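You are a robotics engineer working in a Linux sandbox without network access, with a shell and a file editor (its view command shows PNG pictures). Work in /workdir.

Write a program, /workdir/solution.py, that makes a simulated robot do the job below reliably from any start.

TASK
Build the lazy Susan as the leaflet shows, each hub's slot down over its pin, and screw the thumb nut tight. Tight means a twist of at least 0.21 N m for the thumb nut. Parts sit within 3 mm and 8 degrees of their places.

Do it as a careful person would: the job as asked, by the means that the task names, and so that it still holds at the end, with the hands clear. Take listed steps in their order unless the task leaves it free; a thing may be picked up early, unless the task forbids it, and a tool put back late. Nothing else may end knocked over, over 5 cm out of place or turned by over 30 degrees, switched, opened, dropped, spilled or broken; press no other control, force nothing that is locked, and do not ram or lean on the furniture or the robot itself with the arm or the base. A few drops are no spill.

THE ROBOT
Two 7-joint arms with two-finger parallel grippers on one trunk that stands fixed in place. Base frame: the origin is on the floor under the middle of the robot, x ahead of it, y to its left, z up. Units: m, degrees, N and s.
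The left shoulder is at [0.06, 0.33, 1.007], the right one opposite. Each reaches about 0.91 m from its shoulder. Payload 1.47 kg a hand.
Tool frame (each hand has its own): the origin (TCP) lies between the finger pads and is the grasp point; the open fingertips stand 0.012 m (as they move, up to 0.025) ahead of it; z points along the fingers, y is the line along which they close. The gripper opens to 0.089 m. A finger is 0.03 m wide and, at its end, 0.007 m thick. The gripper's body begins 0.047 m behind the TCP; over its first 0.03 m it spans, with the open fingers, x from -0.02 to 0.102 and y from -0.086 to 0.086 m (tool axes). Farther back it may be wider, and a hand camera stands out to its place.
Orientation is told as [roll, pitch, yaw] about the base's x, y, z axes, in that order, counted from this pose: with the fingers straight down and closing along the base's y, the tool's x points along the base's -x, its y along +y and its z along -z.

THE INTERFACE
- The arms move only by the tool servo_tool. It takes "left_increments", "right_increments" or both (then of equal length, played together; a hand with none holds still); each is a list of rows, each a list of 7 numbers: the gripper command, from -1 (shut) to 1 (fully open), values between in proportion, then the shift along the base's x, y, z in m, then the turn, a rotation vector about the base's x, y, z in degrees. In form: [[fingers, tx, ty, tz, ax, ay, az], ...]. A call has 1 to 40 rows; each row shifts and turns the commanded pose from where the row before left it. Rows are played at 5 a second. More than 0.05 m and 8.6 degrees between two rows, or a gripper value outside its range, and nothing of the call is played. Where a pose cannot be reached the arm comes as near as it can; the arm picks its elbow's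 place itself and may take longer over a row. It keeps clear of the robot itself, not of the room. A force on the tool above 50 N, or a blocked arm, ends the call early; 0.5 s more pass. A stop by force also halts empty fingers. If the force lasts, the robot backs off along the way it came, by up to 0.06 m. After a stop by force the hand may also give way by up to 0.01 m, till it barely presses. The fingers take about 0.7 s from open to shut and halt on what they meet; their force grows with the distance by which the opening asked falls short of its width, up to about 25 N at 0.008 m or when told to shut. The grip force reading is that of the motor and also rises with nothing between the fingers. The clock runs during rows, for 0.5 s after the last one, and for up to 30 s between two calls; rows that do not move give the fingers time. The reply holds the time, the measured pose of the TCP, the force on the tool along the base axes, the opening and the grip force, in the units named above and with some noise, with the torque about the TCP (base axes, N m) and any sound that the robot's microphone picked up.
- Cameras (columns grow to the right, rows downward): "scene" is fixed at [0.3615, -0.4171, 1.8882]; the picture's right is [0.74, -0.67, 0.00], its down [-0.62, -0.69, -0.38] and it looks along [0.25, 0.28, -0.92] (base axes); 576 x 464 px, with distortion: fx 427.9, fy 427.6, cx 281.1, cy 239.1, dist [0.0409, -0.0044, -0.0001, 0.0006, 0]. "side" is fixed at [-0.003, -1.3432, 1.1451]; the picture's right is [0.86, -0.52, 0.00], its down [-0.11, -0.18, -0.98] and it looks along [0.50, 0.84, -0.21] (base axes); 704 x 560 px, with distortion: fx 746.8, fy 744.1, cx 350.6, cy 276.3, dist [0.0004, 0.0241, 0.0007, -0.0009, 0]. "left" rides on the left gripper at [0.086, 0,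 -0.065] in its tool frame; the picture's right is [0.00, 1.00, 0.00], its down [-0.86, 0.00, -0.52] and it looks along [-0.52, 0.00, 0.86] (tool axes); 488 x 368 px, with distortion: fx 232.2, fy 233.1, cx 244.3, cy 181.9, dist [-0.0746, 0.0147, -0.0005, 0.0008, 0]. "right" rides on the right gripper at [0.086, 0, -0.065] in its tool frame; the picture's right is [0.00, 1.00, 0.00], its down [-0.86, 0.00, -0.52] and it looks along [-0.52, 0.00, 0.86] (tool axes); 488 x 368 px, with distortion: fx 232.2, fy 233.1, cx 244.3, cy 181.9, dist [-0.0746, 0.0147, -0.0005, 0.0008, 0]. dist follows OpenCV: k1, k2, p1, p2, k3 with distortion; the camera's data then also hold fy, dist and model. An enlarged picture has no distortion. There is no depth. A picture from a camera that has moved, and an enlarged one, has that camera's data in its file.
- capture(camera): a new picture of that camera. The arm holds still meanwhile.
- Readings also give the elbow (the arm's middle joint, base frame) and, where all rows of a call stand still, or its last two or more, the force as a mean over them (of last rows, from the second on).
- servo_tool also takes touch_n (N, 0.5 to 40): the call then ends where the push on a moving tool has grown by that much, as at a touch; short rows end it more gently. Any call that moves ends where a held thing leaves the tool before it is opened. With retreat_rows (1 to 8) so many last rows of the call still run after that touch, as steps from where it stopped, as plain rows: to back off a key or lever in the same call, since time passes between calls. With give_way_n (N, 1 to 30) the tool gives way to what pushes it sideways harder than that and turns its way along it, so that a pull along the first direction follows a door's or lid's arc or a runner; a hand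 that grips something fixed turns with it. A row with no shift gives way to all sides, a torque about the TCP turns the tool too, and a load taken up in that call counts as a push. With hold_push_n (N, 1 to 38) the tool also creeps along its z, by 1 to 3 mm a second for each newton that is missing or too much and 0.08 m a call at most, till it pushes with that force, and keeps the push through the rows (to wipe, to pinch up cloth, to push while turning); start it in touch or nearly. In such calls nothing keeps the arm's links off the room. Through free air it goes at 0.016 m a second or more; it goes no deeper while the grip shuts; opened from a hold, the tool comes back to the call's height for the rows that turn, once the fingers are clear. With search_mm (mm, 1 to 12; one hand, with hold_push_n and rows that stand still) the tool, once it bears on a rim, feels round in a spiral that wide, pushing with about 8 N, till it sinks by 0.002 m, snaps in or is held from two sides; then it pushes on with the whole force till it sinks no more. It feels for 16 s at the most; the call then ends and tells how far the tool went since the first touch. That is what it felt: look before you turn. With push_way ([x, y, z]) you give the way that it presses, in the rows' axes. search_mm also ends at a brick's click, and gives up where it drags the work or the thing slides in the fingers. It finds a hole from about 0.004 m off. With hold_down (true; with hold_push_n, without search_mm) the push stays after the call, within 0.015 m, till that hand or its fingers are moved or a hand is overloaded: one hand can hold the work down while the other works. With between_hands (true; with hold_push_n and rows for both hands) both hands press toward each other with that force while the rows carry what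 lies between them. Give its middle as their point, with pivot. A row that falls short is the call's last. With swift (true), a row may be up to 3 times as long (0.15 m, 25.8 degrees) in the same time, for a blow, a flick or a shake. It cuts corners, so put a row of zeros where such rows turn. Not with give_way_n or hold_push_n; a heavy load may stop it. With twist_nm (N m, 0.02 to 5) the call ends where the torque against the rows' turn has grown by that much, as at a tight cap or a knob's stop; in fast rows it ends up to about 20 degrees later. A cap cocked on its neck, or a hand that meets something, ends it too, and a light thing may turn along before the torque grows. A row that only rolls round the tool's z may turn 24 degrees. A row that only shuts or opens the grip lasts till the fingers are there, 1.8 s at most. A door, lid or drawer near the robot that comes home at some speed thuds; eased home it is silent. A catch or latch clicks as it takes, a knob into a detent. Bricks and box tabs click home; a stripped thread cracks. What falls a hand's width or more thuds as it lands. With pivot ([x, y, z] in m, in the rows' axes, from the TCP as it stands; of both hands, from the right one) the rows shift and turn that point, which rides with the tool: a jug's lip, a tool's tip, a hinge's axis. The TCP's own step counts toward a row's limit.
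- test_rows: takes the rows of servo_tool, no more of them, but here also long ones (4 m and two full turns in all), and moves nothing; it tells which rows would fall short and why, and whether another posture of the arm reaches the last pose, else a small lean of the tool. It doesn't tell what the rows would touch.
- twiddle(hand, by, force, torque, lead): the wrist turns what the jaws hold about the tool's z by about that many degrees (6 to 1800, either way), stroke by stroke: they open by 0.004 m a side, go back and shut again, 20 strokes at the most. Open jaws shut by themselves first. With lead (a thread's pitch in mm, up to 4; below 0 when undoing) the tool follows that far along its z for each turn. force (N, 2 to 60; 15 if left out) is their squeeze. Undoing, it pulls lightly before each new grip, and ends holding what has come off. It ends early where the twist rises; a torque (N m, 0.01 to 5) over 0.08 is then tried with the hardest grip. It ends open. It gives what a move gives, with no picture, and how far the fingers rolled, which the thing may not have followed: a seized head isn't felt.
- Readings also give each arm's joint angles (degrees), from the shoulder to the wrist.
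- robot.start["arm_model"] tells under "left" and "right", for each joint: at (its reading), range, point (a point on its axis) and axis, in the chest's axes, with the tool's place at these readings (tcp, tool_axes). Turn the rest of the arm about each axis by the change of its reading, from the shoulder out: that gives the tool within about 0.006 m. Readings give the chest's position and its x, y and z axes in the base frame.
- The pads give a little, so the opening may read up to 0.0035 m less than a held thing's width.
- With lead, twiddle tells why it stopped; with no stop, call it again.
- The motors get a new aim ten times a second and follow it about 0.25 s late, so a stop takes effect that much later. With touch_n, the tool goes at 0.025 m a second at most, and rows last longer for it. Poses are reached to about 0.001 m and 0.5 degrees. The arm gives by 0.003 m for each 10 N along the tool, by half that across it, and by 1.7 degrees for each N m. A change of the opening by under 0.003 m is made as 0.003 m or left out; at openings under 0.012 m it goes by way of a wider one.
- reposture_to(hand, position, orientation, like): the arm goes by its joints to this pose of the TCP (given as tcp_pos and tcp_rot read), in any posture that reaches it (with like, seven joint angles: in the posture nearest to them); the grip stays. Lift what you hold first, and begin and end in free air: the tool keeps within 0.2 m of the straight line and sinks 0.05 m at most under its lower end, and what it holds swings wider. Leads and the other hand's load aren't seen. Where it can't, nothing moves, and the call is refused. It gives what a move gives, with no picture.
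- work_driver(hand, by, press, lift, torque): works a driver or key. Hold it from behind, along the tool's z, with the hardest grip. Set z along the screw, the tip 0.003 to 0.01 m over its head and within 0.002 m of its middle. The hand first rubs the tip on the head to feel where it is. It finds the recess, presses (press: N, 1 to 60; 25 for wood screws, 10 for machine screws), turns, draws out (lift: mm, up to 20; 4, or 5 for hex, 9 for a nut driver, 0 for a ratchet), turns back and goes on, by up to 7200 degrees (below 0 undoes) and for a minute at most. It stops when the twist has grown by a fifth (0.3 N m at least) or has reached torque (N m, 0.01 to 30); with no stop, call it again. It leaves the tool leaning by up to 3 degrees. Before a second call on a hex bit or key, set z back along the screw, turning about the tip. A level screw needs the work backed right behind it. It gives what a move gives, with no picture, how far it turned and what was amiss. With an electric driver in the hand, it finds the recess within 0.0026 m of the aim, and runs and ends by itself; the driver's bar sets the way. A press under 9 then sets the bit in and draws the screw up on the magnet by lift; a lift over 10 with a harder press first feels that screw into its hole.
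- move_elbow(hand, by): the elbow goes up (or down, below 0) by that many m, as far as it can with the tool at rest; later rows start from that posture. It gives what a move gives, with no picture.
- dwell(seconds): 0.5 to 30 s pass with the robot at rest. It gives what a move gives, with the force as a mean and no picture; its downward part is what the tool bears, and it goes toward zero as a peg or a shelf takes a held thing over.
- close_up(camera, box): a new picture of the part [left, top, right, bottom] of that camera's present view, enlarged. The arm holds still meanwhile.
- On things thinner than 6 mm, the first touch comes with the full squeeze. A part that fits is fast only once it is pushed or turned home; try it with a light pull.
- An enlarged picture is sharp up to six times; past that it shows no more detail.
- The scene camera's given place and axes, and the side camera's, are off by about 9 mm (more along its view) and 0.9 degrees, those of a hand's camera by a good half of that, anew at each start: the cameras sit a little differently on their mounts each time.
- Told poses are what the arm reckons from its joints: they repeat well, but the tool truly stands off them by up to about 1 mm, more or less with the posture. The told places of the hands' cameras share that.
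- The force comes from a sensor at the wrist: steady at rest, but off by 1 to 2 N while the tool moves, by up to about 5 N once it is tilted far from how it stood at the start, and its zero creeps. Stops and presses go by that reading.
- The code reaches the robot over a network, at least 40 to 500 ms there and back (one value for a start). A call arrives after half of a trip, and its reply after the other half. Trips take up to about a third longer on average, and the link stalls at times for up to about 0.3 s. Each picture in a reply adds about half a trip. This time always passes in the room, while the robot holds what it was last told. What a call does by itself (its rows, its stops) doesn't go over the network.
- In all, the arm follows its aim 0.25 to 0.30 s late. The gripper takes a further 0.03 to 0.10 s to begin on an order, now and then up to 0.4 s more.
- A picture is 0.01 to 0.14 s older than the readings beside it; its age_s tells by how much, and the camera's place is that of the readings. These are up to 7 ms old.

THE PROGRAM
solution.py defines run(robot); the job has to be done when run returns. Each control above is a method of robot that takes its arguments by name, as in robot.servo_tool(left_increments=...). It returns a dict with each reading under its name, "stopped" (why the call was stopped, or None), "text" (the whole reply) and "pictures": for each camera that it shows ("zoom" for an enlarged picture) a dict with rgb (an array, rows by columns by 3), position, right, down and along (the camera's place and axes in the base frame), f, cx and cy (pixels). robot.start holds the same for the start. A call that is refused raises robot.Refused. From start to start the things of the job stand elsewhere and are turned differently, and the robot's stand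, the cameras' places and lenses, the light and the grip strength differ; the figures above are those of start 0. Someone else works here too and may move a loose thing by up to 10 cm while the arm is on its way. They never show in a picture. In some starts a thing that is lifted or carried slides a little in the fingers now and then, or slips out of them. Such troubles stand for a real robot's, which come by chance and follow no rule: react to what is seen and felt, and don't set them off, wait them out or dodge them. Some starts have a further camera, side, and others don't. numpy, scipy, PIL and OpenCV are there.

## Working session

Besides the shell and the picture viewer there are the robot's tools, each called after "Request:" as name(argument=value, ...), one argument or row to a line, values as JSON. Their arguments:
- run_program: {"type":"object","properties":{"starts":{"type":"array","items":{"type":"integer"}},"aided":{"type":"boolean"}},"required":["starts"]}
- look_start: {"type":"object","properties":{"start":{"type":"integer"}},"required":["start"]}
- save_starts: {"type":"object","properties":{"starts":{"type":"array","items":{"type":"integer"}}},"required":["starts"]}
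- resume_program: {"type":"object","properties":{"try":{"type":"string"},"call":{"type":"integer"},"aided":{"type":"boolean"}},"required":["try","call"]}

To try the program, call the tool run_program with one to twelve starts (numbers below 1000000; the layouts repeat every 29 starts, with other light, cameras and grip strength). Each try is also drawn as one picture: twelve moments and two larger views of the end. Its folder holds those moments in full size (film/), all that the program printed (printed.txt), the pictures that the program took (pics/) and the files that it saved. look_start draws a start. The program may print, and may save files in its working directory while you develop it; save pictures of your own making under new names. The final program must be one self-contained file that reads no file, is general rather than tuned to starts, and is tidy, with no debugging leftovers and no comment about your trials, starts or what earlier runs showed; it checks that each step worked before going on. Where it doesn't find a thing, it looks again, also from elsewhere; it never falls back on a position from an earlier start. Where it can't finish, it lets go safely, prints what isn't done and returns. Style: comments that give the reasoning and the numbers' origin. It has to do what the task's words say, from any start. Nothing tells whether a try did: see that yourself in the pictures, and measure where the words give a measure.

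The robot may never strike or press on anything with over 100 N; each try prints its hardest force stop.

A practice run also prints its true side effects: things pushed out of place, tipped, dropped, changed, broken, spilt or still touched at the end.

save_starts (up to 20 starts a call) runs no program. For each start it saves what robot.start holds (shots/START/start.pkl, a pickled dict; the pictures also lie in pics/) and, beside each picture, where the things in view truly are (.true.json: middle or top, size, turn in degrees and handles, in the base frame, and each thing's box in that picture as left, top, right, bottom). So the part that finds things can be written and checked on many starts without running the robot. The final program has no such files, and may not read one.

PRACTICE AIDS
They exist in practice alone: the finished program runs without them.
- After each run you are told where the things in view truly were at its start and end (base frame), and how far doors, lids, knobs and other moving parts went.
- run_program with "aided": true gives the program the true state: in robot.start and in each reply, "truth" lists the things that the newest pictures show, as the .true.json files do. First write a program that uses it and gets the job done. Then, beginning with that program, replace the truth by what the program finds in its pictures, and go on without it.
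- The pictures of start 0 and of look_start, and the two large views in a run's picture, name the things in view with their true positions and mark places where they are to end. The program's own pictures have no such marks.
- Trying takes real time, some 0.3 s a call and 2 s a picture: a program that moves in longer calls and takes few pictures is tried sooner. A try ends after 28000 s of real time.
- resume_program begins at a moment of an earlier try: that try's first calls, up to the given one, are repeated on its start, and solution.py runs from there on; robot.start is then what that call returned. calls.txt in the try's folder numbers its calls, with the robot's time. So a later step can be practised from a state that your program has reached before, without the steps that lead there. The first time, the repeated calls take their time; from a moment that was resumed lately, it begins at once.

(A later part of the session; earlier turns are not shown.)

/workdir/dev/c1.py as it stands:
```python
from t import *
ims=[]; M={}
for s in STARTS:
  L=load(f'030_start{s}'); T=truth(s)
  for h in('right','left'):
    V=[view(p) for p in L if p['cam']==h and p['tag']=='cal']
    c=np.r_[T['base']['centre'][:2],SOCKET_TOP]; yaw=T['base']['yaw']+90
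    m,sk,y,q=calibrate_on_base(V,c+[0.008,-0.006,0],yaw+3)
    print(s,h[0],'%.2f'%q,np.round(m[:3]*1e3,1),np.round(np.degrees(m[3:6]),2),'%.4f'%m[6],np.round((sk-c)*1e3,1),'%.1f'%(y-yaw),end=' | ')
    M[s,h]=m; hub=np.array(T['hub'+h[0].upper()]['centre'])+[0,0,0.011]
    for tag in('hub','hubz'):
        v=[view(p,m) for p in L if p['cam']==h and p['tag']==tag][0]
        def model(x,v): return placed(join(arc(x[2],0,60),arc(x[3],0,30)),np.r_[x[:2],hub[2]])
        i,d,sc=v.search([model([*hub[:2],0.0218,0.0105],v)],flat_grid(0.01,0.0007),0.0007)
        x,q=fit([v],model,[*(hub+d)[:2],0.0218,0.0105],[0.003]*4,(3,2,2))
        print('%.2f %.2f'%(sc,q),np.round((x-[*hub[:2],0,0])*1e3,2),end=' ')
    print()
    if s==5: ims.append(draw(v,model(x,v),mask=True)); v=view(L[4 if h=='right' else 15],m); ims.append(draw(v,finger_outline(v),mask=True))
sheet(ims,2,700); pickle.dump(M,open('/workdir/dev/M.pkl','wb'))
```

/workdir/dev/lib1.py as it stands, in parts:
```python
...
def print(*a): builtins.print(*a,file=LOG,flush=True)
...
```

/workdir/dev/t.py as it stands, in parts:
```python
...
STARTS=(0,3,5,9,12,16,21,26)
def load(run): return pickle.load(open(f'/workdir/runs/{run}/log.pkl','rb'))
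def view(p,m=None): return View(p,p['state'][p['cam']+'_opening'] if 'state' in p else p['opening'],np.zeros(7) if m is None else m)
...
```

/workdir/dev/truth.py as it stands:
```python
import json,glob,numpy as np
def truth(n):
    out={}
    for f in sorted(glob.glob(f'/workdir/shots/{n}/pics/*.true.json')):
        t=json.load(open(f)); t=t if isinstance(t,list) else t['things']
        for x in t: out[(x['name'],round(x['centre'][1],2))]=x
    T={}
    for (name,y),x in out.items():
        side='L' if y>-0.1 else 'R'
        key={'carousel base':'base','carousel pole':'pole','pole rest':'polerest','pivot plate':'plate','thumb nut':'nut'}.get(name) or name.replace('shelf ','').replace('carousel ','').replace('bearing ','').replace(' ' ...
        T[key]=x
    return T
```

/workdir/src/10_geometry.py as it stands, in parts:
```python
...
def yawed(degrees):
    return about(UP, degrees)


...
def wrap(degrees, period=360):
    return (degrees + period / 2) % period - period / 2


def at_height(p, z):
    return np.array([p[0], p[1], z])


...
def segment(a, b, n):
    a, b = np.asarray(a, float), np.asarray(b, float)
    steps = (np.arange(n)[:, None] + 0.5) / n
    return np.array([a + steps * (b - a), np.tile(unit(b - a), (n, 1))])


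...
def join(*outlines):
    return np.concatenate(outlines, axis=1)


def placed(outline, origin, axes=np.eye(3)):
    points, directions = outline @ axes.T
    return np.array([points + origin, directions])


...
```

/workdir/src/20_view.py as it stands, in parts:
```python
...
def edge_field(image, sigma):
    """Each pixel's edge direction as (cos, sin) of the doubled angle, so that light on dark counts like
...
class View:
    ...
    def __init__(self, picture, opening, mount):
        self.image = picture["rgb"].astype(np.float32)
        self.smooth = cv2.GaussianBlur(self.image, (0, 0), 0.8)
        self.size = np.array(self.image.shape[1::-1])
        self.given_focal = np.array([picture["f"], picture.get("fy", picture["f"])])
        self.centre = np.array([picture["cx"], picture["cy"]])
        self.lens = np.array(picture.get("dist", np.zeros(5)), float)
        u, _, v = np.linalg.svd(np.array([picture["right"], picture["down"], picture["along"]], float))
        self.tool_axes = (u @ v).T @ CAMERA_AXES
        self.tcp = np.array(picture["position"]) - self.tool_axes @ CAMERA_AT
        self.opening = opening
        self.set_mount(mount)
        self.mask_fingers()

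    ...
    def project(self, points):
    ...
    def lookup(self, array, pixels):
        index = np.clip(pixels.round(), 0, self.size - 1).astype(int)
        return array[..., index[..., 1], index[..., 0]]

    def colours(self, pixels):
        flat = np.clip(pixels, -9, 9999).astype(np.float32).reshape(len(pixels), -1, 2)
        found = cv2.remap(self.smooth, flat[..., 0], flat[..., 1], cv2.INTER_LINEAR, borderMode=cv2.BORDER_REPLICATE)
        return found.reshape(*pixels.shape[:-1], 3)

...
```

View /workdir/pics/a.png

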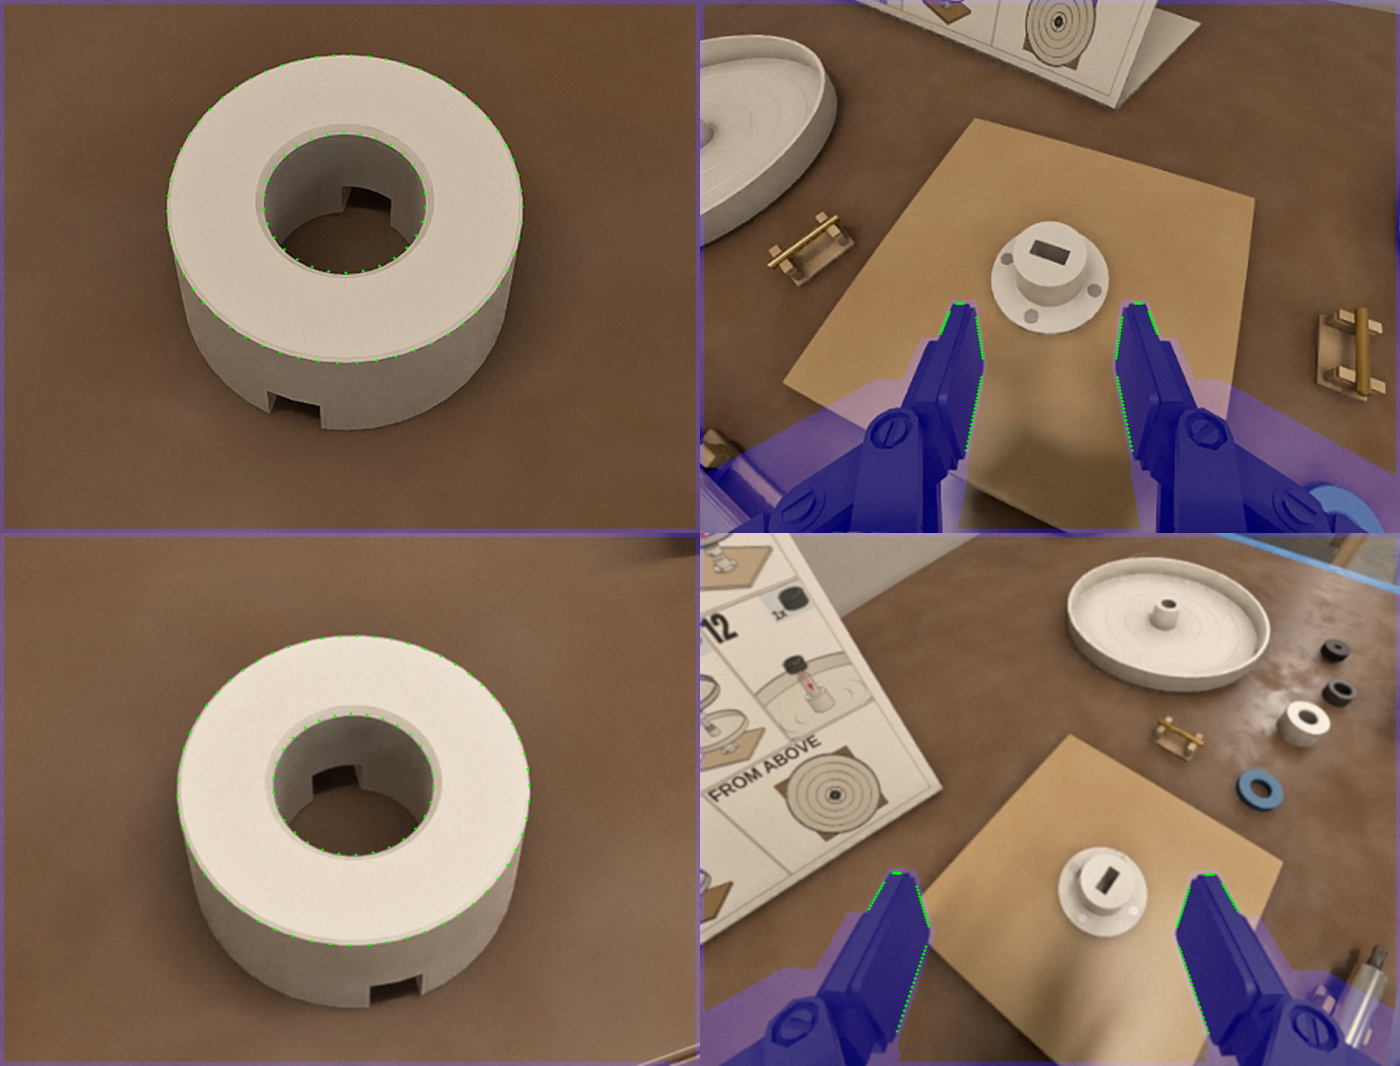

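```bash
cd /workdir/src; python3 - <<'E'
s=open('20_view.py').read()
s=s.replace("""np.array([picture["cx"], picture["cy"]])
""","""np.array([picture["cx"], picture["cy"]]) - 0.5   # given from the first pixel's corner
""")
open('20_view.py','w').write(s)
E
cd ../dev; python3 c1.py | cut -c1-200 | head -6; cat > s1.py <<'E'
from t import *
M=pickle.load(open('M.pkl','rb'))
# colour ratios of each part's top against the table
out={}
for s in STARTS:
  L=load(f'030_start{s}'); T=truth(s)
  for p in L:
    if p['tag'] not in('survey','last','hub'): continue
    v=view(p,M[s,p['cam']])
    g=np.stack(np.meshgrid(np.arange(0.53,0.9,0.01),np.arange(-0.65,0.45,0.01),[TABLE]),-1).reshape(-1,3); px=v.project(g); ok=v.lookup(v.clear,px)>0
    tab=np.median(v.colours(px[ok]),0)
    for k,t in T.items():
        kind=k.rstrip('LR')
        if kind in ROUND:
            r=ROUND[kind]; P=placed(arc((r.radius+r.bore)/2,r.height,30),np.r_[t['centre'][:2],TABLE])[0]
        elif kind=='pin': P=placed(segment([-0.02,0,0],[0.02,0,0],20),np.r_[t['centre'][:2],PIN_ON_REST],yawed(t['yaw']+90))[0]
        elif kind=='pinrest': P=placed(join(segment([-0.008,0.009,0],[0.008,0.009,0],10),segment([-0.008,-0.009,0],[0.008,-0.009,0],10)),np.r_[t['centre'][:2],TABLE+0.004],yawed(t['yaw']+90))[0]
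        elif kind=='base': P=placed(arc(0.08,0,30),np.r_[t['centre'][:2],BASE_TOP])[0]
        elif kind=='pole': P=placed(segment([0,-0.1,0],[0,0.1,0],30),np.r_[t['centre'][:2],POLE_ON_REST],yawed(t['yaw']))[0]
        else: continue
        px=v.project(P)
        if v.lookup(v.clear,px).mean()<0.95: continue
        c=np.log(np.median(v.colours(px),0)/tab); out.setdefault(kind,[]).append([c.mean(),c[2]-c[0],c[1]-(c[0]+c[2])/2,c[1]-c[2]])
    out.setdefault('table',[]).append(np.r_[tab,0])
for k,a in out.items(): print(k,len(a),*[np.round(np.percentile(np.array(a)[:,i],[0,10,50,90,100]),2) for i in range(4)])
E
python3 s1.py
```

```text
0 r 0.96 [ 3.4 -0.6 -0.6] [-0.3  -0.23 -0.21] -0.0016 [-1.5  1.  -0.8] 0.1 | 0.99 1.00 [-1.54  1.45 21.9   9.83] 0.99 0.94 [-1.42  1.51 21.86 10.  ] 
0 l 0.94 [-0.3  6.3  2.8] [ 0.36  0.84 -0.61] 0.0012 [ 0.3 -0.4  0.2] 0.0 | 0.99 1.00 [ 0.72  0.17 22.04  9.87] 0.99 0.92 [ 0.78  0.2  22.03 10.04] 
3 r 0.97 [-2.4 -3.1  0.3] [-0.48 -0.28 -0.38] -0.0006 [-0.1 -1.2 -0.3] -0.2 | 0.99 1.00 [-0.42 -0.5  21.94  9.82] 0.99 0.97 [-0.16 -0.74 21.89  9.96] 
3 l 0.94 [ 0.   1.2 -2.6] [-0.58 -0.15  0.27] 0.0006 [0.7 0.2 0.7] -0.1 | 0.98 1.00 [ 0.38  0.27 22.03  9.96] 0.99 0.92 [ 0.44  0.34 22.01 10.06] 
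5 r 0.97 [-1.6  0.8 -1.9] [ 0.11 -0.18  0.15] 0.0001 [ 0.5  0.2 -0.1] 0.2 | 0.99 1.00 [-0.17  0.47 21.87  9.98] 0.99 0.96 [-0.09  0.54 21.91 10.  ] 
5 l 0.94 [ 3.5 -0.7 -1. ] [ 0.24  0.07 -0.14] 0.0003 [1.3 0.9 0.3] 0.2 | 0.99 1.00 [ 1.07  0.44 22.    9.82] 0.99 0.93 [ 1.15  0.45 21.98 11.1 ] 
pin 67 [-0.5  -0.31 -0.09  0.09  0.53] [-0.77 -0.63 -0.46 -0.35 -0.01] [0.12 0.14 0.18 0.21 0.24] [0.12 0.34 0.41 0.51 0.56]
hub 53 [0.43 0.62 0.82 0.87 0.9 ] [0.15 0.23 0.39 0.46 0.52] [-0.06 -0.03 -0.01  0.01  0.03] [-0.26 -0.24 -0.21 -0.13 -0.06]
ring 35 [-0.04  0.1   0.23  0.29  0.33] [0.74 0.8  0.93 1.02 1.08] [-0.01  0.01  0.03  0.05  0.05] [-0.5  -0.47 -0.44 -0.38 -0.36]
shelf 68 [0.23 0.5  0.74 0.79 0.82] [0.08 0.19 0.35 0.43 0.47] [-0.06 -0.02 -0.    0.01  0.02] [-0.24 -0.22 -0.18 -0.11 -0.04]
plate 18 [0.24 0.55 0.76 0.8  0.83] [0.06 0.2  0.35 0.41 0.42] [-0.02 -0.01 -0.    0.01  0.03] [-0.22 -0.21 -0.17 -0.09 -0.02]
pinrest 34 [-0.04  0.04  0.22  0.35  0.42] [-0.39 -0.18 -0.08  0.01  0.05] [-0.02  0.02  0.04  0.09  0.11] [0.01 0.02 0.08 0.18 0.28]
table 64 [105.69 117.87 131.54 150.17 210.14] [ 79.79  93.49 108.41 135.47 203.75] [ 57.2   69.52  85.1  121.01 190.37] [0. 0. 0. 0. 0.]
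collar 45 [-0.2  -0.12  0.09  0.17  0.19] [0.12 0.23 0.39 0.45 0.47] [-0.05 -0.02 -0.01  0.    0.01] [-0.24 -0.23 -0.2  -0.14 -0.06]
nut 21 [-0.81 -0.56 -0.5  -0.44 -0.38] [0.06 0.35 0.39 0.41 0.42] [-0.02 -0.02 -0.01 -0.    0.01] [-0.23 -0.22 -0.21 -0.18 -0.04]
base 27 [0.14 0.18 0.32 0.39 0.4 ] [-0.26 -0.24 -0.16 -0.07 -0.04] [0.01 0.03 0.06 0.06 0.06] [0.07 0.09 0.13 0.16 0.18]
pole 18 [0.25 0.29 0.39 0.6  0.66] [0.17 0.21 0.29 0.37 0.42] [-0.06 -0.03 -0.01 -0.   -0.  ] [-0.22 -0.2  -0.16 -0.12 -0.1 ]
```

```bash
cd /workdir/src; cat > 35_spot.py <<'E'

# ---------------------------------------------------------------- spotting loose things

# The part of the table that the arms reach, as a map with square cells.
MAP_FROM, MAP_TO, CELL = np.array([0.48, -0.72]), np.array([0.98, 0.56]), 0.00125

# A top face's (brightness, blueness), as logarithms of its ratio to the brown table's: that cancels
# exposure and colour cast.
WHITE, BLUE, GREY, BLACK = (0.8, 0.38), (0.23, 0.93), (0.08, 0.39), (-0.5, 0.39)
COLOUR = {"hub": WHITE, "ring": BLUE, "shelf": WHITE, "collar": GREY, "plate": WHITE, "nut": BLACK}

Sighting = namedtuple("Sighting", "kind place yaw score")


class Overhead:
    """A picture redrawn as seen from straight above, true to scale at a chosen height."""

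    def __init__(self, view):
        self.view = view
        self.cells = np.stack(np.meshgrid(*[np.arange(a, b, CELL) for a, b in zip(MAP_FROM, MAP_TO)], indexing="ij"), -1)
        colours, seen = self.redraw(TABLE)
        # Most things are brighter than the table, so its colour is in the darker half.
        table = colours[(seen > 0) & (self.cells[..., 0] > 0.53)][::7]
        brightness = table.sum(1)
        self.table = np.median(table[brightness <= np.median(brightness)], 0) if len(table) else np.ones(3)

    def redraw(self, z):
        points = np.dstack([self.cells, np.full(self.cells.shape[:2], z)])
        pixels = self.view.project(points)
        # Far off its axis the lens formula folds back into the picture.
        ahead = (points - self.view.eye) @ self.view.axes[2] > 0.5 * np.linalg.norm(points - self.view.eye, axis=2)
        return self.view.colours(pixels), (self.view.lookup(self.view.clear, pixels) * ahead).astype(np.float32)

    def shades(self, colours):
        """Brightness, blueness and greenness against the table."""
        r, g, b = np.moveaxis(np.log((colours + 2) / (self.table + 2)), -1, 0).astype(np.float32)
        return (r + g + b) / 3, b - r, g - (r + b) / 2

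    def peaks(self, kind, score, least, apart, z, yaws=None):
        score, found = score.copy(), []
        while score.max() > least and len(found) < 4:
            at = np.unravel_index(score.argmax(), score.shape)
            found.append(Sighting(kind, at_height(self.cells[at], z), 0.0 if yaws is None else yaws[at], score[at]))
            score[np.linalg.norm(self.cells - self.cells[at], axis=2) < apart] = -1
        return found

    def rounds(self, kind, floor=TABLE):
        """Round parts of a kind that stand on that floor: an edge round the top, one round the bore,
        and the right colour between them. A sighting's place is the middle of the underside."""
        part = ROUND[kind]
        colours, seen = self.redraw(floor + part.height)
        field = edge_field(colours, 1.0) * seen
        x, y, r = stencil(part.radius + 0.004)

        def edge_round(radius):
            ring = np.exp(-0.5 * ((r - radius) / 0.0007) ** 2)
            along = correlate(field[0], ring * (y * y - x * x) / r ** 2) + correlate(field[1], ring * 2 * x * y / r ** 2)
            return along / np.maximum(correlate(seen, ring), 0.8 * ring.sum())

        face = (r > part.bore + 0.0015) & (r < part.radius - 0.0015)
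        brightness, blueness = (mean_under(shade, seen, face) for shade in self.shades(colours)[:2])
        off = np.hypot((brightness - COLOUR[kind][0]) / 0.4, (blueness - COLOUR[kind][1]) / 0.3)
        edges = 0.7 * edge_round(part.radius) + 0.3 * edge_round(part.bore)
        return self.peaks(kind, edges * np.exp(-0.25 * off ** 4), 0.55, 0.03, floor)

    def bars(self, kind, shade, seen, length, width, least, z):
        """Bars of that size in which shade is higher than on both sides, at any yaw."""
        x, y, _ = stencil(length / 2 + 2 * width)
        best, yaws = np.full(shade.shape, -1.0), np.zeros(shade.shape)
        for yaw in np.arange(-90, 90, np.degrees(width / length)):
            u, v, _ = np.tensordot(yawed(-yaw), [x, y, 0 * x], 1)
            body = (np.abs(u) < length / 2) & (np.abs(v) < width / 2)
            beside = [(np.abs(u) < length / 2) & (np.abs(v - s * 1.5 * width) < width / 2) for s in (1, -1)]
            inside = correlate(shade * seen, body) / body.sum()
            score = inside - np.maximum(*[correlate(shade * seen, b) / b.sum() for b in beside])
            yaws[score > best] = yaw
            best = np.maximum(best, score)
        return self.peaks(kind, best, least, length / 2 + width, z, yaws)

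    def pins(self, z=PIN_ON_REST):
        """Brass is greener and less blue than both the table and the wooden rest."""
        colours, seen = self.redraw(z)
        _, blueness, greenness = self.shades(colours)
        return self.bars("pin", np.clip((2 * greenness - blueness) / 0.7, 0, 1), seen, 2 * PIN_HALF, 0.005, 0.4, z)

    def poles(self, z=POLE_ON_REST):
        """The polished pole mirrors the grey ceiling along its top."""
        colours, seen = self.redraw(z)
        _, blueness, _ = self.shades(colours)
        return self.bars("pole", np.clip(blueness / 0.3, 0, 1), seen, POLE_LENGTH, 0.014, 0.4, z)

    def bases(self):
        """The white socket's round top and flange, in the middle of a tan board."""
        colours, seen = self.redraw(BASE_TOP)
        brightness, blueness, _ = self.shades(colours)
        tan = ((brightness > 0.15) & (blueness < 0.1)).astype(np.float32)
        x, y, r = stencil(0.16)
        best, yaws = np.full(tan.shape, -1.0), np.zeros(tan.shape)
        for yaw in np.arange(-45, 45, 3):
            out = np.abs(np.tensordot(yawed(-yaw)[:2, :2], [x, y], 1)).max(0) - BASE_HALF
            score = (mean_under(tan, seen, (out < 0) & (out > -0.012)) - mean_under(tan, seen, (out > 0) & (out < 0.012)))
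            yaws[score > best] = yaw
            best = np.maximum(best, score)
        best *= mean_under(tan, seen, (r > 0.06) & (r < 0.1)) * (mean_under(brightness, seen, r < 0.03) > 0.4)
        return self.peaks("base", best, 0.5, 0.2, SOCKET_TOP, yaws)


def stencil(reach):
    """Offsets x, y and distance r of the map's cells round a middle one."""
    steps = np.arange(-int(reach / CELL), int(reach / CELL) + 1) * CELL
    x, y = np.meshgrid(steps, steps, indexing="ij")
    return x, y, np.hypot(x, y) + 1e-9


def correlate(image, kernel):
    return cv2.filter2D(image, -1, kernel.astype(np.float32), borderType=cv2.BORDER_CONSTANT)


def mean_under(image, seen, shape):
    return correlate(image * seen, shape) / np.maximum(correlate(seen, shape), 0.6 * shape.sum())

E
cd ../dev; cat > s2.py <<'E'
from t import *
M=pickle.load(open('M.pkl','rb')); st={}; tm={}
for s in STARTS:
  L=load(f'030_start{s}'); T=truth(s)
  for i,p in enumerate(L):
    if p['tag'] not in sys.argv[1].split(','): continue
    v=view(p,M[s,p['cam']]); O=Overhead(v)
    for kind in sys.argv[2].split(','):
        t0=time.time()
        F=O.rounds(kind) if kind in ROUND else getattr(O,kind+'s')(); tm.setdefault(kind,[]).append(time.time()-t0)
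        G=[t for k,t in T.items() if k.rstrip('LR')==kind]; hit=set()
        for f in F:
            d=[np.linalg.norm(f.place[:2]-t['centre'][:2]) for t in G]; j=np.argmin(d)
            if d[j]<0.03: hit.add(j); st.setdefault(kind,[]).append((f.score,d[j]*1e3,abs(wrap(f.yaw-G[j]['yaw']-90,180 if kind!='base' else 90)) if kind not in ROUND else 0))
            else: print('false',s,i,kind,f.place,'%.2f'%f.score,[k for k,t in T.items() if np.linalg.norm(f.place[:2]-t['centre'][:2])<0.04])
        for j,t in enumerate(G):
            r={'pin':0.025,'pole':0.11,'base':0.11}.get(kind) or ROUND[kind].radius
            o=arc(r,0,30) if kind!='pole' else segment([0,-r,0],[0,r,0],30)
            vis=v.lookup(v.clear,v.project(placed(o,np.r_[t['centre'][:2],t['foot_top_z'][1]])[0])).mean()
            if j not in hit and vis>0.85: print('miss',s,i,kind,'dist %.2f'%np.linalg.norm(v.eye-t['centre']),vis)
for k,a in st.items(): print(k,len(a),*[np.round(np.percentile(np.array(a)[:,i],[0,10,50,90,100]),2) for i in range(3)],'%.2fs'%np.mean(tm[k]))
E
python3 s2.py survey hub,ring,shelf,collar,plate,nut,pin,pole,base
```

```text
false 0 0 shelf [0.5625 0.1312 0.74  ] 0.71 ['hubL']
false 0 0 plate [0.5687 0.1137 0.74  ] 0.64 ['hubL']
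false 0 0 pin [0.7475 0.0262 0.7565] 0.60 []
false 0 0 pin [0.7162 0.0337 0.7565] 0.56 []
false 0 0 pin [0.7787 0.02   0.7565] 0.52 []
false 0 0 pole [0.495  0.3425 0.759 ] 0.47 []
false 0 1 shelf [ 0.585  -0.3263  0.74  ] 0.69 ['hubR']
false 0 1 plate [ 0.5925 -0.3163  0.74  ] 0.68 ['hubR']
false 0 1 nut [ 0.5662 -0.4638  0.74  ] 0.57 ['collarR']
false 0 1 pole [ 0.4925 -0.4513  0.759 ] 0.51 []
false 0 1 pole [ 0.4987 -0.5775  0.759 ] 0.44 []
false 0 2 hub [ 0.79   -0.1225  0.74  ] 0.83 ['base']
false 0 2 shelf [ 0.7787 -0.1138  0.74  ] 0.77 ['base']
false 0 2 shelf [0.5625 0.1187 0.74  ] 0.69 ['hubL']
false 0 2 plate [0.5687 0.1225 0.74  ] 0.61 ['hubL']
false 0 2 pole [0.4987 0.1537 0.759 ] 0.41 []
false 0 3 hub [ 0.7862 -0.0863  0.74  ] 0.82 ['base']
false 0 3 shelf [ 0.7762 -0.0925  0.74  ] 0.74 ['base']
false 0 3 shelf [ 0.5825 -0.315   0.74  ] 0.69 ['hubR']
miss 0 3 shelf dist 0.45 1.0
false 0 3 plate [ 0.5925 -0.3163  0.74  ] 0.65 ['hubR']
false 3 0 shelf [0.5762 0.14   0.74  ] 0.71 ['hubL']
false 3 0 plate [0.5837 0.1237 0.74  ] 0.64 ['hubL']
false 3 0 nut [0.56   0.2737 0.74  ] 0.58 ['collarL']
false 3 0 pin [0.8462 0.0387 0.7565] 0.53 []
false 3 0 pin [0.69   0.0212 0.7565] 0.51 []
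false 3 0 pin [0.7362 0.0262 0.7565] 0.48 []
false 3 0 pole [0.9725 0.3087 0.759 ] 0.93 []
false 3 0 pole [0.9725 0.1775 0.759 ] 0.88 []
false 3 0 pole [0.9725 0.05   0.759 ] 0.55 []
false 3 0 pole [0.4925 0.3375 0.759 ] 0.53 []
false 3 1 shelf [ 0.6487 -0.3875  0.74  ] 0.72 ['hubR']
miss 3 1 shelf dist 0.46 1.0
false 3 1 plate [ 0.66 -0.38  0.74] 0.77 ['hubR']
false 3 1 nut [ 0.5737 -0.4575  0.74  ] 0.58 ['collarR']
false 3 1 pole [ 0.4925 -0.4563  0.759 ] 0.56 []
false 3 2 hub [ 0.8137 -0.1138  0.74  ] 0.81 ['base']
false 3 2 shelf [ 0.8025 -0.1063  0.74  ] 0.73 ['base']
false 3 2 shelf [0.5762 0.1287 0.74  ] 0.67 ['hubL']
miss 3 2 shelf dist 0.72 1.0
false 3 2 plate [0.585  0.1287 0.74  ] 0.66 ['hubL']
false 3 2 pin [0.7    0.0125 0.7565] 0.53 []
false 3 2 pin [0.7687 0.0212 0.7565] 0.50 []
false 3 2 pole [0.9725 0.125  0.759 ] 0.97 []
false 3 2 pole [0.9725 0.2525 0.759 ] 0.94 []
false 3 2 pole [0.9725 0.38   0.759 ] 0.60 []
false 3 3 hub [ 0.8137 -0.0813  0.74  ] 0.80 ['base']
false 3 3 shelf [ 0.8012 -0.0875  0.74  ] 0.73 ['base']
false 3 3 shelf [ 0.6475 -0.3738  0.74  ] 0.70 ['hubR']
miss 3 3 shelf dist 0.49 1.0
false 3 3 plate [ 0.66  -0.385  0.74 ] 0.59 ['hubR']
false 3 3 pole [0.97  0.095 0.759] 0.80 []
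false 3 3 pole [0.9725 0.2225 0.759 ] 0.63 []
false 3 3 pole [ 0.4925 -0.28    0.759 ] 0.45 []
false 5 0 shelf [0.5475 0.145  0.74  ] 0.70 ['hubL']
false 5 0 plate [0.5525 0.1275 0.74  ] 0.62 ['hubL']
false 5 0 nut [0.5912 0.3062 0.74  ] 0.60 ['collarL']
false 5 0 pin [0.8075 0.005  0.7565] 0.61 []
false 5 0 pin [0.7225 0.0112 0.7565] 0.49 ['pinL', 'pinrestL']
false 5 0 pin [0.7775 0.0062 0.7565] 0.45 []
false 5 0 pole [0.9637 0.1712 0.759 ] 0.56 []
false 5 0 pole [0.4962 0.4462 0.759 ] 0.47 []
false 5 1 shelf [ 0.6375 -0.3913  0.74  ] 0.68 ['hubR']
miss 5 1 shelf dist 0.43 1.0
false 5 1 plate [ 0.65   -0.3875  0.74  ] 0.64 ['hubR']
false 5 1 nut [ 0.62   -0.4688  0.74  ] 0.57 ['collarR']
false 5 1 pole [ 0.4925 -0.4525  0.759 ] 0.52 []
false 5 1 pole [ 0.4975 -0.5925  0.759 ] 0.41 []
false 5 2 hub [ 0.7575 -0.1388  0.74  ] 0.82 ['base']
false 5 2 shelf [ 0.7487 -0.1288  0.74  ] 0.75 ['base']
false 5 2 shelf [0.5475 0.1312 0.74  ] 0.68 ['hubL']
false 5 2 plate [0.5512 0.1362 0.74  ] 0.55 ['hubL']
false 5 2 nut [0.5912 0.305  0.74  ] 0.57 ['collarL']
false 5 2 pin [ 0.715  -0.      0.7565] 0.41 ['pinL', 'pinrestL']
false 5 2 pole [0.9637 0.15   0.759 ] 0.58 []
false 5 3 hub [ 0.7575 -0.1038  0.74  ] 0.76 ['base']
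false 5 3 shelf [ 0.6375 -0.38    0.74  ] 0.65 ['hubR']
false 5 3 shelf [ 0.7475 -0.11    0.74  ] 0.64 ['base']
miss 5 3 shelf dist 0.48 1.0
false 5 3 plate [ 0.6512 -0.3863  0.74  ] 0.62 ['hubR']
false 5 3 pin [ 0.6162 -0.1688  0.7565] 0.46 []
false 5 3 pin [ 0.6175 -0.1388  0.7565] 0.42 []
false 5 3 pin [ 0.62   -0.0675  0.7565] 0.40 []
miss 5 3 pin dist 0.43 1.0
false 5 3 pole [0.9612 0.1262 0.759 ] 0.55 []
false 5 3 pole [0.5875 0.0712 0.759 ] 0.42 []
false 9 0 nut [0.5537 0.2825 0.74  ] 0.61 ['collarL']
false 9 0 pin [0.7162 0.0162 0.7565] 0.44 []
false 9 0 pin [0.8162 0.0162 0.7565] 0.42 []
false 9 0 pole [0.9625 0.2275 0.759 ] 0.58 []
false 9 0 pole [0.4937 0.34   0.759 ] 0.50 []
false 9 0 pole [0.4975 0.4675 0.759 ] 0.43 []
false 9 1 shelf [ 0.5925 -0.345   0.74  ] 0.68 ['hubR']
miss 9 1 shelf dist 0.42 1.0
false 9 1 plate [ 0.6025 -0.3363  0.74  ] 0.66 ['hubR']
false 9 1 nut [ 0.6287 -0.4788  0.74  ] 0.62 ['collarR']
false 9 1 pole [ 0.4962 -0.4588  0.759 ] 0.48 []
false 9 1 pole [ 0.5    -0.5863  0.759 ] 0.43 []
false 9 2 hub [ 0.7737 -0.13    0.74  ] 0.83 ['base']
false 9 2 shelf [ 0.7637 -0.1213  0.74  ] 0.75 ['base']
false 9 2 shelf [0.5462 0.07   0.74  ] 0.68 ['hubL']
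false 9 2 pole [0.9637 0.2075 0.759 ] 0.61 []
false 9 3 hub [ 0.775  -0.0925  0.74  ] 0.81 ['base']
false 9 3 shelf [ 0.7637 -0.0988  0.74  ] 0.70 ['base']
false 9 3 shelf [ 0.5925 -0.3313  0.74  ] 0.68 ['hubR']
miss 9 3 shelf dist 0.46 1.0
false 9 3 plate [ 0.5987 -0.3388  0.74  ] 0.62 ['hubR']
false 9 3 nut [ 0.63   -0.4763  0.74  ] 0.56 ['collarR']
false 9 3 pole [ 0.5737 -0.0775  0.759 ] 0.77 ['pole', 'polerest']
false 9 3 pole [0.9612 0.18   0.759 ] 0.55 []
miss 9 3 pole dist 0.28 1.0
false 12 0 shelf [0.59   0.1462 0.74  ] 0.71 ['hubL']
false 12 0 plate [0.5987 0.1287 0.74  ] 0.61 ['hubL']
false 12 0 nut [0.59   0.2787 0.74  ] 0.58 ['collarL']
false 12 0 pin [0.6512 0.0475 0.7565] 0.44 []
false 12 0 pin [0.795  0.045  0.7565] 0.43 []
false 12 0 pin [0.7412 0.0462 0.7565] 0.40 ['pinL']
false 12 0 pole [0.9637 0.1262 0.759 ] 0.60 []
false 12 0 pole [0.4937 0.3362 0.759 ] 0.49 []
false 12 0 pole [0.4987 0.4637 0.759 ] 0.43 []
false 12 1 shelf [ 0.6537 -0.3388  0.74  ] 0.72 ['hubR']
miss 12 1 shelf dist 0.46 1.0
false 12 1 plate [ 0.6675 -0.3325  0.74  ] 0.63 ['hubR']
false 12 1 nut [ 0.6075 -0.47    0.74  ] 0.59 ['collarR']
false 12 1 pole [ 0.4937 -0.46    0.759 ] 0.49 []
false 12 1 pole [ 0.5    -0.5913  0.759 ] 0.42 []
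false 12 2 hub [ 0.7437 -0.095   0.74  ] 0.82 ['base']
false 12 2 shelf [ 0.735  -0.0875  0.74  ] 0.73 ['base']
false 12 2 shelf [0.59  0.135 0.74 ] 0.68 ['hubL']
miss 12 2 shelf dist 0.68 1.0
false 12 2 plate [0.6   0.135 0.74 ] 0.63 ['hubL']
false 12 2 nut [0.59   0.2775 0.74  ] 0.58 ['collarL']
false 12 2 pole [0.9662 0.1037 0.759 ] 0.64 []
false 12 3 hub [ 0.7412 -0.0613  0.74  ] 0.80 ['base']
false 12 3 shelf [ 0.7325 -0.0675  0.74  ] 0.74 ['base']
false 12 3 shelf [ 0.6562 -0.3313  0.74  ] 0.71 ['hubR']
miss 12 3 shelf dist 0.48 1.0
false 12 3 plate [ 0.6675 -0.335   0.74  ] 0.66 ['hubR']
false 12 3 nut [ 0.6137 -0.47    0.74  ] 0.60 ['collarR']
false 12 3 pole [0.9637 0.0612 0.759 ] 0.60 []
false 12 3 pole [0.5812 0.0087 0.759 ] 0.44 []
false 16 0 shelf [0.5687 0.1225 0.74  ] 0.68 ['hubL']
miss 16 0 shelf dist 0.39 1.0
false 16 0 plate [0.5762 0.105  0.74  ] 0.59 ['hubL']
false 16 0 nut [0.5537 0.2737 0.74  ] 0.56 ['collarL']
false 16 0 pin [0.795  0.0162 0.7565] 0.41 []
false 16 0 pin [0.7512 0.0162 0.7565] 0.40 []
false 16 0 pole [0.9625 0.3562 0.759 ] 0.58 []
false 16 0 pole [0.4937 0.3337 0.759 ] 0.50 []
false 16 0 pole [0.4962 0.4612 0.759 ] 0.46 []
false 16 1 shelf [ 0.6275 -0.4088  0.74  ] 0.73 ['hubR']
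miss 16 1 shelf dist 0.45 1.0
false 16 1 plate [ 0.64   -0.4063  0.74  ] 0.79 ['hubR']
false 16 1 pole [ 0.4937 -0.445   0.759 ] 0.50 []
false 16 1 pole [ 0.4987 -0.59    0.759 ] 0.43 []
false 16 2 hub [ 0.745  -0.1313  0.74  ] 0.80 ['base']
false 16 2 shelf [ 0.7362 -0.1225  0.74  ] 0.68 ['base']
false 16 2 shelf [0.5687 0.1125 0.74  ] 0.65 ['hubL']
miss 16 2 shelf dist 0.37 1.0
miss 16 2 shelf dist 0.67 1.0
false 16 2 plate [0.5775 0.1137 0.74  ] 0.61 ['hubL']
false 16 2 pin [0.6912 0.005  0.7565] 0.41 ['pinL']
false 16 2 pole [0.9637 0.3362 0.759 ] 0.59 []
false 16 2 pole [0.5662 0.01   0.759 ] 0.44 []
false 16 3 hub [ 0.745 -0.095  0.74 ] 0.74 ['base']
false 16 3 shelf [ 0.6275 -0.4     0.74  ] 0.66 ['hubR']
false 16 3 shelf [ 0.735  -0.1013  0.74  ] 0.57 ['base']
miss 16 3 shelf dist 0.46 1.0
false 16 3 plate [ 0.6412 -0.4125  0.74  ] 0.73 ['hubR']
false 16 3 nut [ 0.5487 -0.4638  0.74  ] 0.58 ['collarR']
false 16 3 pole [0.5662 0.0312 0.759 ] 0.47 []
false 16 3 pole [ 0.4925 -0.2725  0.759 ] 0.42 []
false 21 0 shelf [0.5625 0.0925 0.74  ] 0.74 ['hubL']
false 21 0 plate [0.5687 0.0725 0.74  ] 0.58 ['hubL']
false 21 0 nut [0.565  0.2925 0.74  ] 0.55 ['collarL']
false 21 0 pin [0.8637 0.02   0.7565] 0.55 []
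false 21 0 pin [0.745  0.0162 0.7565] 0.53 []
false 21 0 pin [0.8325 0.02   0.7565] 0.46 []
false 21 0 pole [0.8675 0.5537 0.759 ] 0.49 []
false 21 0 pole [0.4987 0.445  0.759 ] 0.46 []
false 21 1 shelf [ 0.5712 -0.3425  0.74  ] 0.70 ['hubR']
false 21 1 plate [ 0.5775 -0.3325  0.74  ] 0.71 ['hubR']
false 21 1 nut [ 0.58   -0.4938  0.74  ] 0.56 ['collarR']
false 21 1 pole [ 0.4937 -0.4525  0.759 ] 0.51 []
false 21 1 pole [ 0.4987 -0.5913  0.759 ] 0.43 []
false 21 2 hub [ 0.825 -0.125  0.74 ] 0.82 ['base']
false 21 2 shelf [ 0.815  -0.1175  0.74  ] 0.76 ['base']
false 21 2 shelf [0.5625 0.0837 0.74  ] 0.69 ['hubL']
false 21 2 plate [0.5712 0.0825 0.74  ] 0.62 ['hubL']
false 21 2 nut [0.57   0.2875 0.74  ] 0.56 ['collarL']
false 21 2 pole [ 0.4987 -0.025   0.759 ] 0.44 []
false 21 3 hub [ 0.8312 -0.0938  0.74  ] 0.83 ['base']
false 21 3 shelf [ 0.8187 -0.0988  0.74  ] 0.78 ['base']
false 21 3 shelf [ 0.57   -0.3288  0.74  ] 0.70 ['hubR']
false 21 3 plate [ 0.5762 -0.3363  0.74  ] 0.69 ['hubR']
false 21 3 nut [ 0.5812 -0.4938  0.74  ] 0.60 ['collarR']
miss 21 3 pin dist 0.42 1.0
false 21 3 pole [0.4937 0.0137 0.759 ] 0.44 []
false 21 3 pole [ 0.4925 -0.2788  0.759 ] 0.41 []
false 26 0 shelf [0.5562 0.12   0.74  ] 0.71 ['hubL']
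false 26 0 plate [0.5625 0.1012 0.74  ] 0.65 ['hubL']
false 26 0 pin [0.6512 0.0362 0.7565] 0.53 ['pinL']
false 26 0 pin [0.7625 0.0225 0.7565] 0.48 []
false 26 0 pin [0.8075 0.0237 0.7565] 0.48 []
false 26 0 pin [0.6962 0.0237 0.7565] 0.48 []
false 26 0 pole [0.4925 0.3375 0.759 ] 0.50 []
false 26 0 pole [0.9562 0.035  0.759 ] 0.42 []
false 26 1 shelf [ 0.635  -0.3775  0.74  ] 0.70 ['hubR']
false 26 1 plate [ 0.6475 -0.37    0.74  ] 0.68 ['hubR']
false 26 1 nut [ 0.5725 -0.4775  0.74  ] 0.57 ['collarR']
miss 26 1 pin dist 0.34 1.0
false 26 1 pole [ 0.4962 -0.4625  0.759 ] 0.53 []
false 26 1 pole [ 0.5   -0.59   0.759] 0.43 []
false 26 2 hub [ 0.765  -0.1213  0.74  ] 0.81 ['base']
false 26 2 shelf [ 0.755  -0.1125  0.74  ] 0.74 ['base']
false 26 2 shelf [0.5562 0.1112 0.74  ] 0.68 ['hubL']
miss 26 2 shelf dist 0.70 1.0
false 26 2 plate [0.5625 0.1062 0.74  ] 0.55 ['hubL']
false 26 2 pin [0.6525 0.0137 0.7565] 0.41 []
false 26 2 pole [0.9562 0.0412 0.759 ] 0.45 []
false 26 3 hub [ 0.765 -0.085  0.74 ] 0.79 ['base']
false 26 3 shelf [ 0.755  -0.0913  0.74  ] 0.73 ['base']
false 26 3 shelf [ 0.635 -0.365  0.74 ] 0.71 ['hubR']
miss 26 3 shelf dist 0.45 1.0
false 26 3 plate [ 0.6475 -0.3713  0.74  ] 0.72 ['hubR']
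false 26 3 nut [ 0.5787 -0.4763  0.74  ] 0.57 ['collarR']
false 26 3 pole [0.555  0.0487 0.759 ] 0.42 []
hub 31 [0.93 0.96 0.98 0.99 0.99] [0.35 0.5  0.79 1.95 2.5 ] [0. 0. 0. 0. 0.] 0.32s
ring 28 [0.73 0.86 0.95 0.97 0.97] [0.25 0.25 0.9  2.02 3.75] [0. 0. 0. 0. 0.] 0.31s
shelf 18 [0.55 0.56 0.58 0.65 0.68] [0.   0.8  1.25 2.5  2.8 ] [0. 0. 0. 0. 0.] 0.33s
collar 27 [0.75 0.82 0.87 0.9  0.93] [0.25 0.44 1.12 1.78 2.61] [0. 0. 0. 0. 0.] 0.31s
plate 10 [0.92 0.95 0.98 0.99 0.99] [0.35 0.35 0.63 1.41 2.  ] [0. 0. 0. 0. 0.] 0.35s
pin 46 [0.4  0.53 0.74 0.83 0.86] [ 0.25  0.43  1.86  5.68 27.89] [ 0.06  0.27  1.23  3.54 12.52] 2.05s
nut 10 [0.77 0.78 0.8  0.82 0.82] [0.56 0.56 0.97 1.6  1.75] [0. 0. 0. 0. 0.] 0.31s
pole 15 [0.69 0.72 0.78 0.83 0.87] [ 1.25  3.18  9.78 16.12 30.  ] [0.   0.14 0.49 1.57 2.49] 3.83s
base 16 [0.85 0.86 0.89 0.91 0.95] [0.35 0.9  2.28 3.49 4.51] [0. 0. 1. 1. 1.] 3.41s
```

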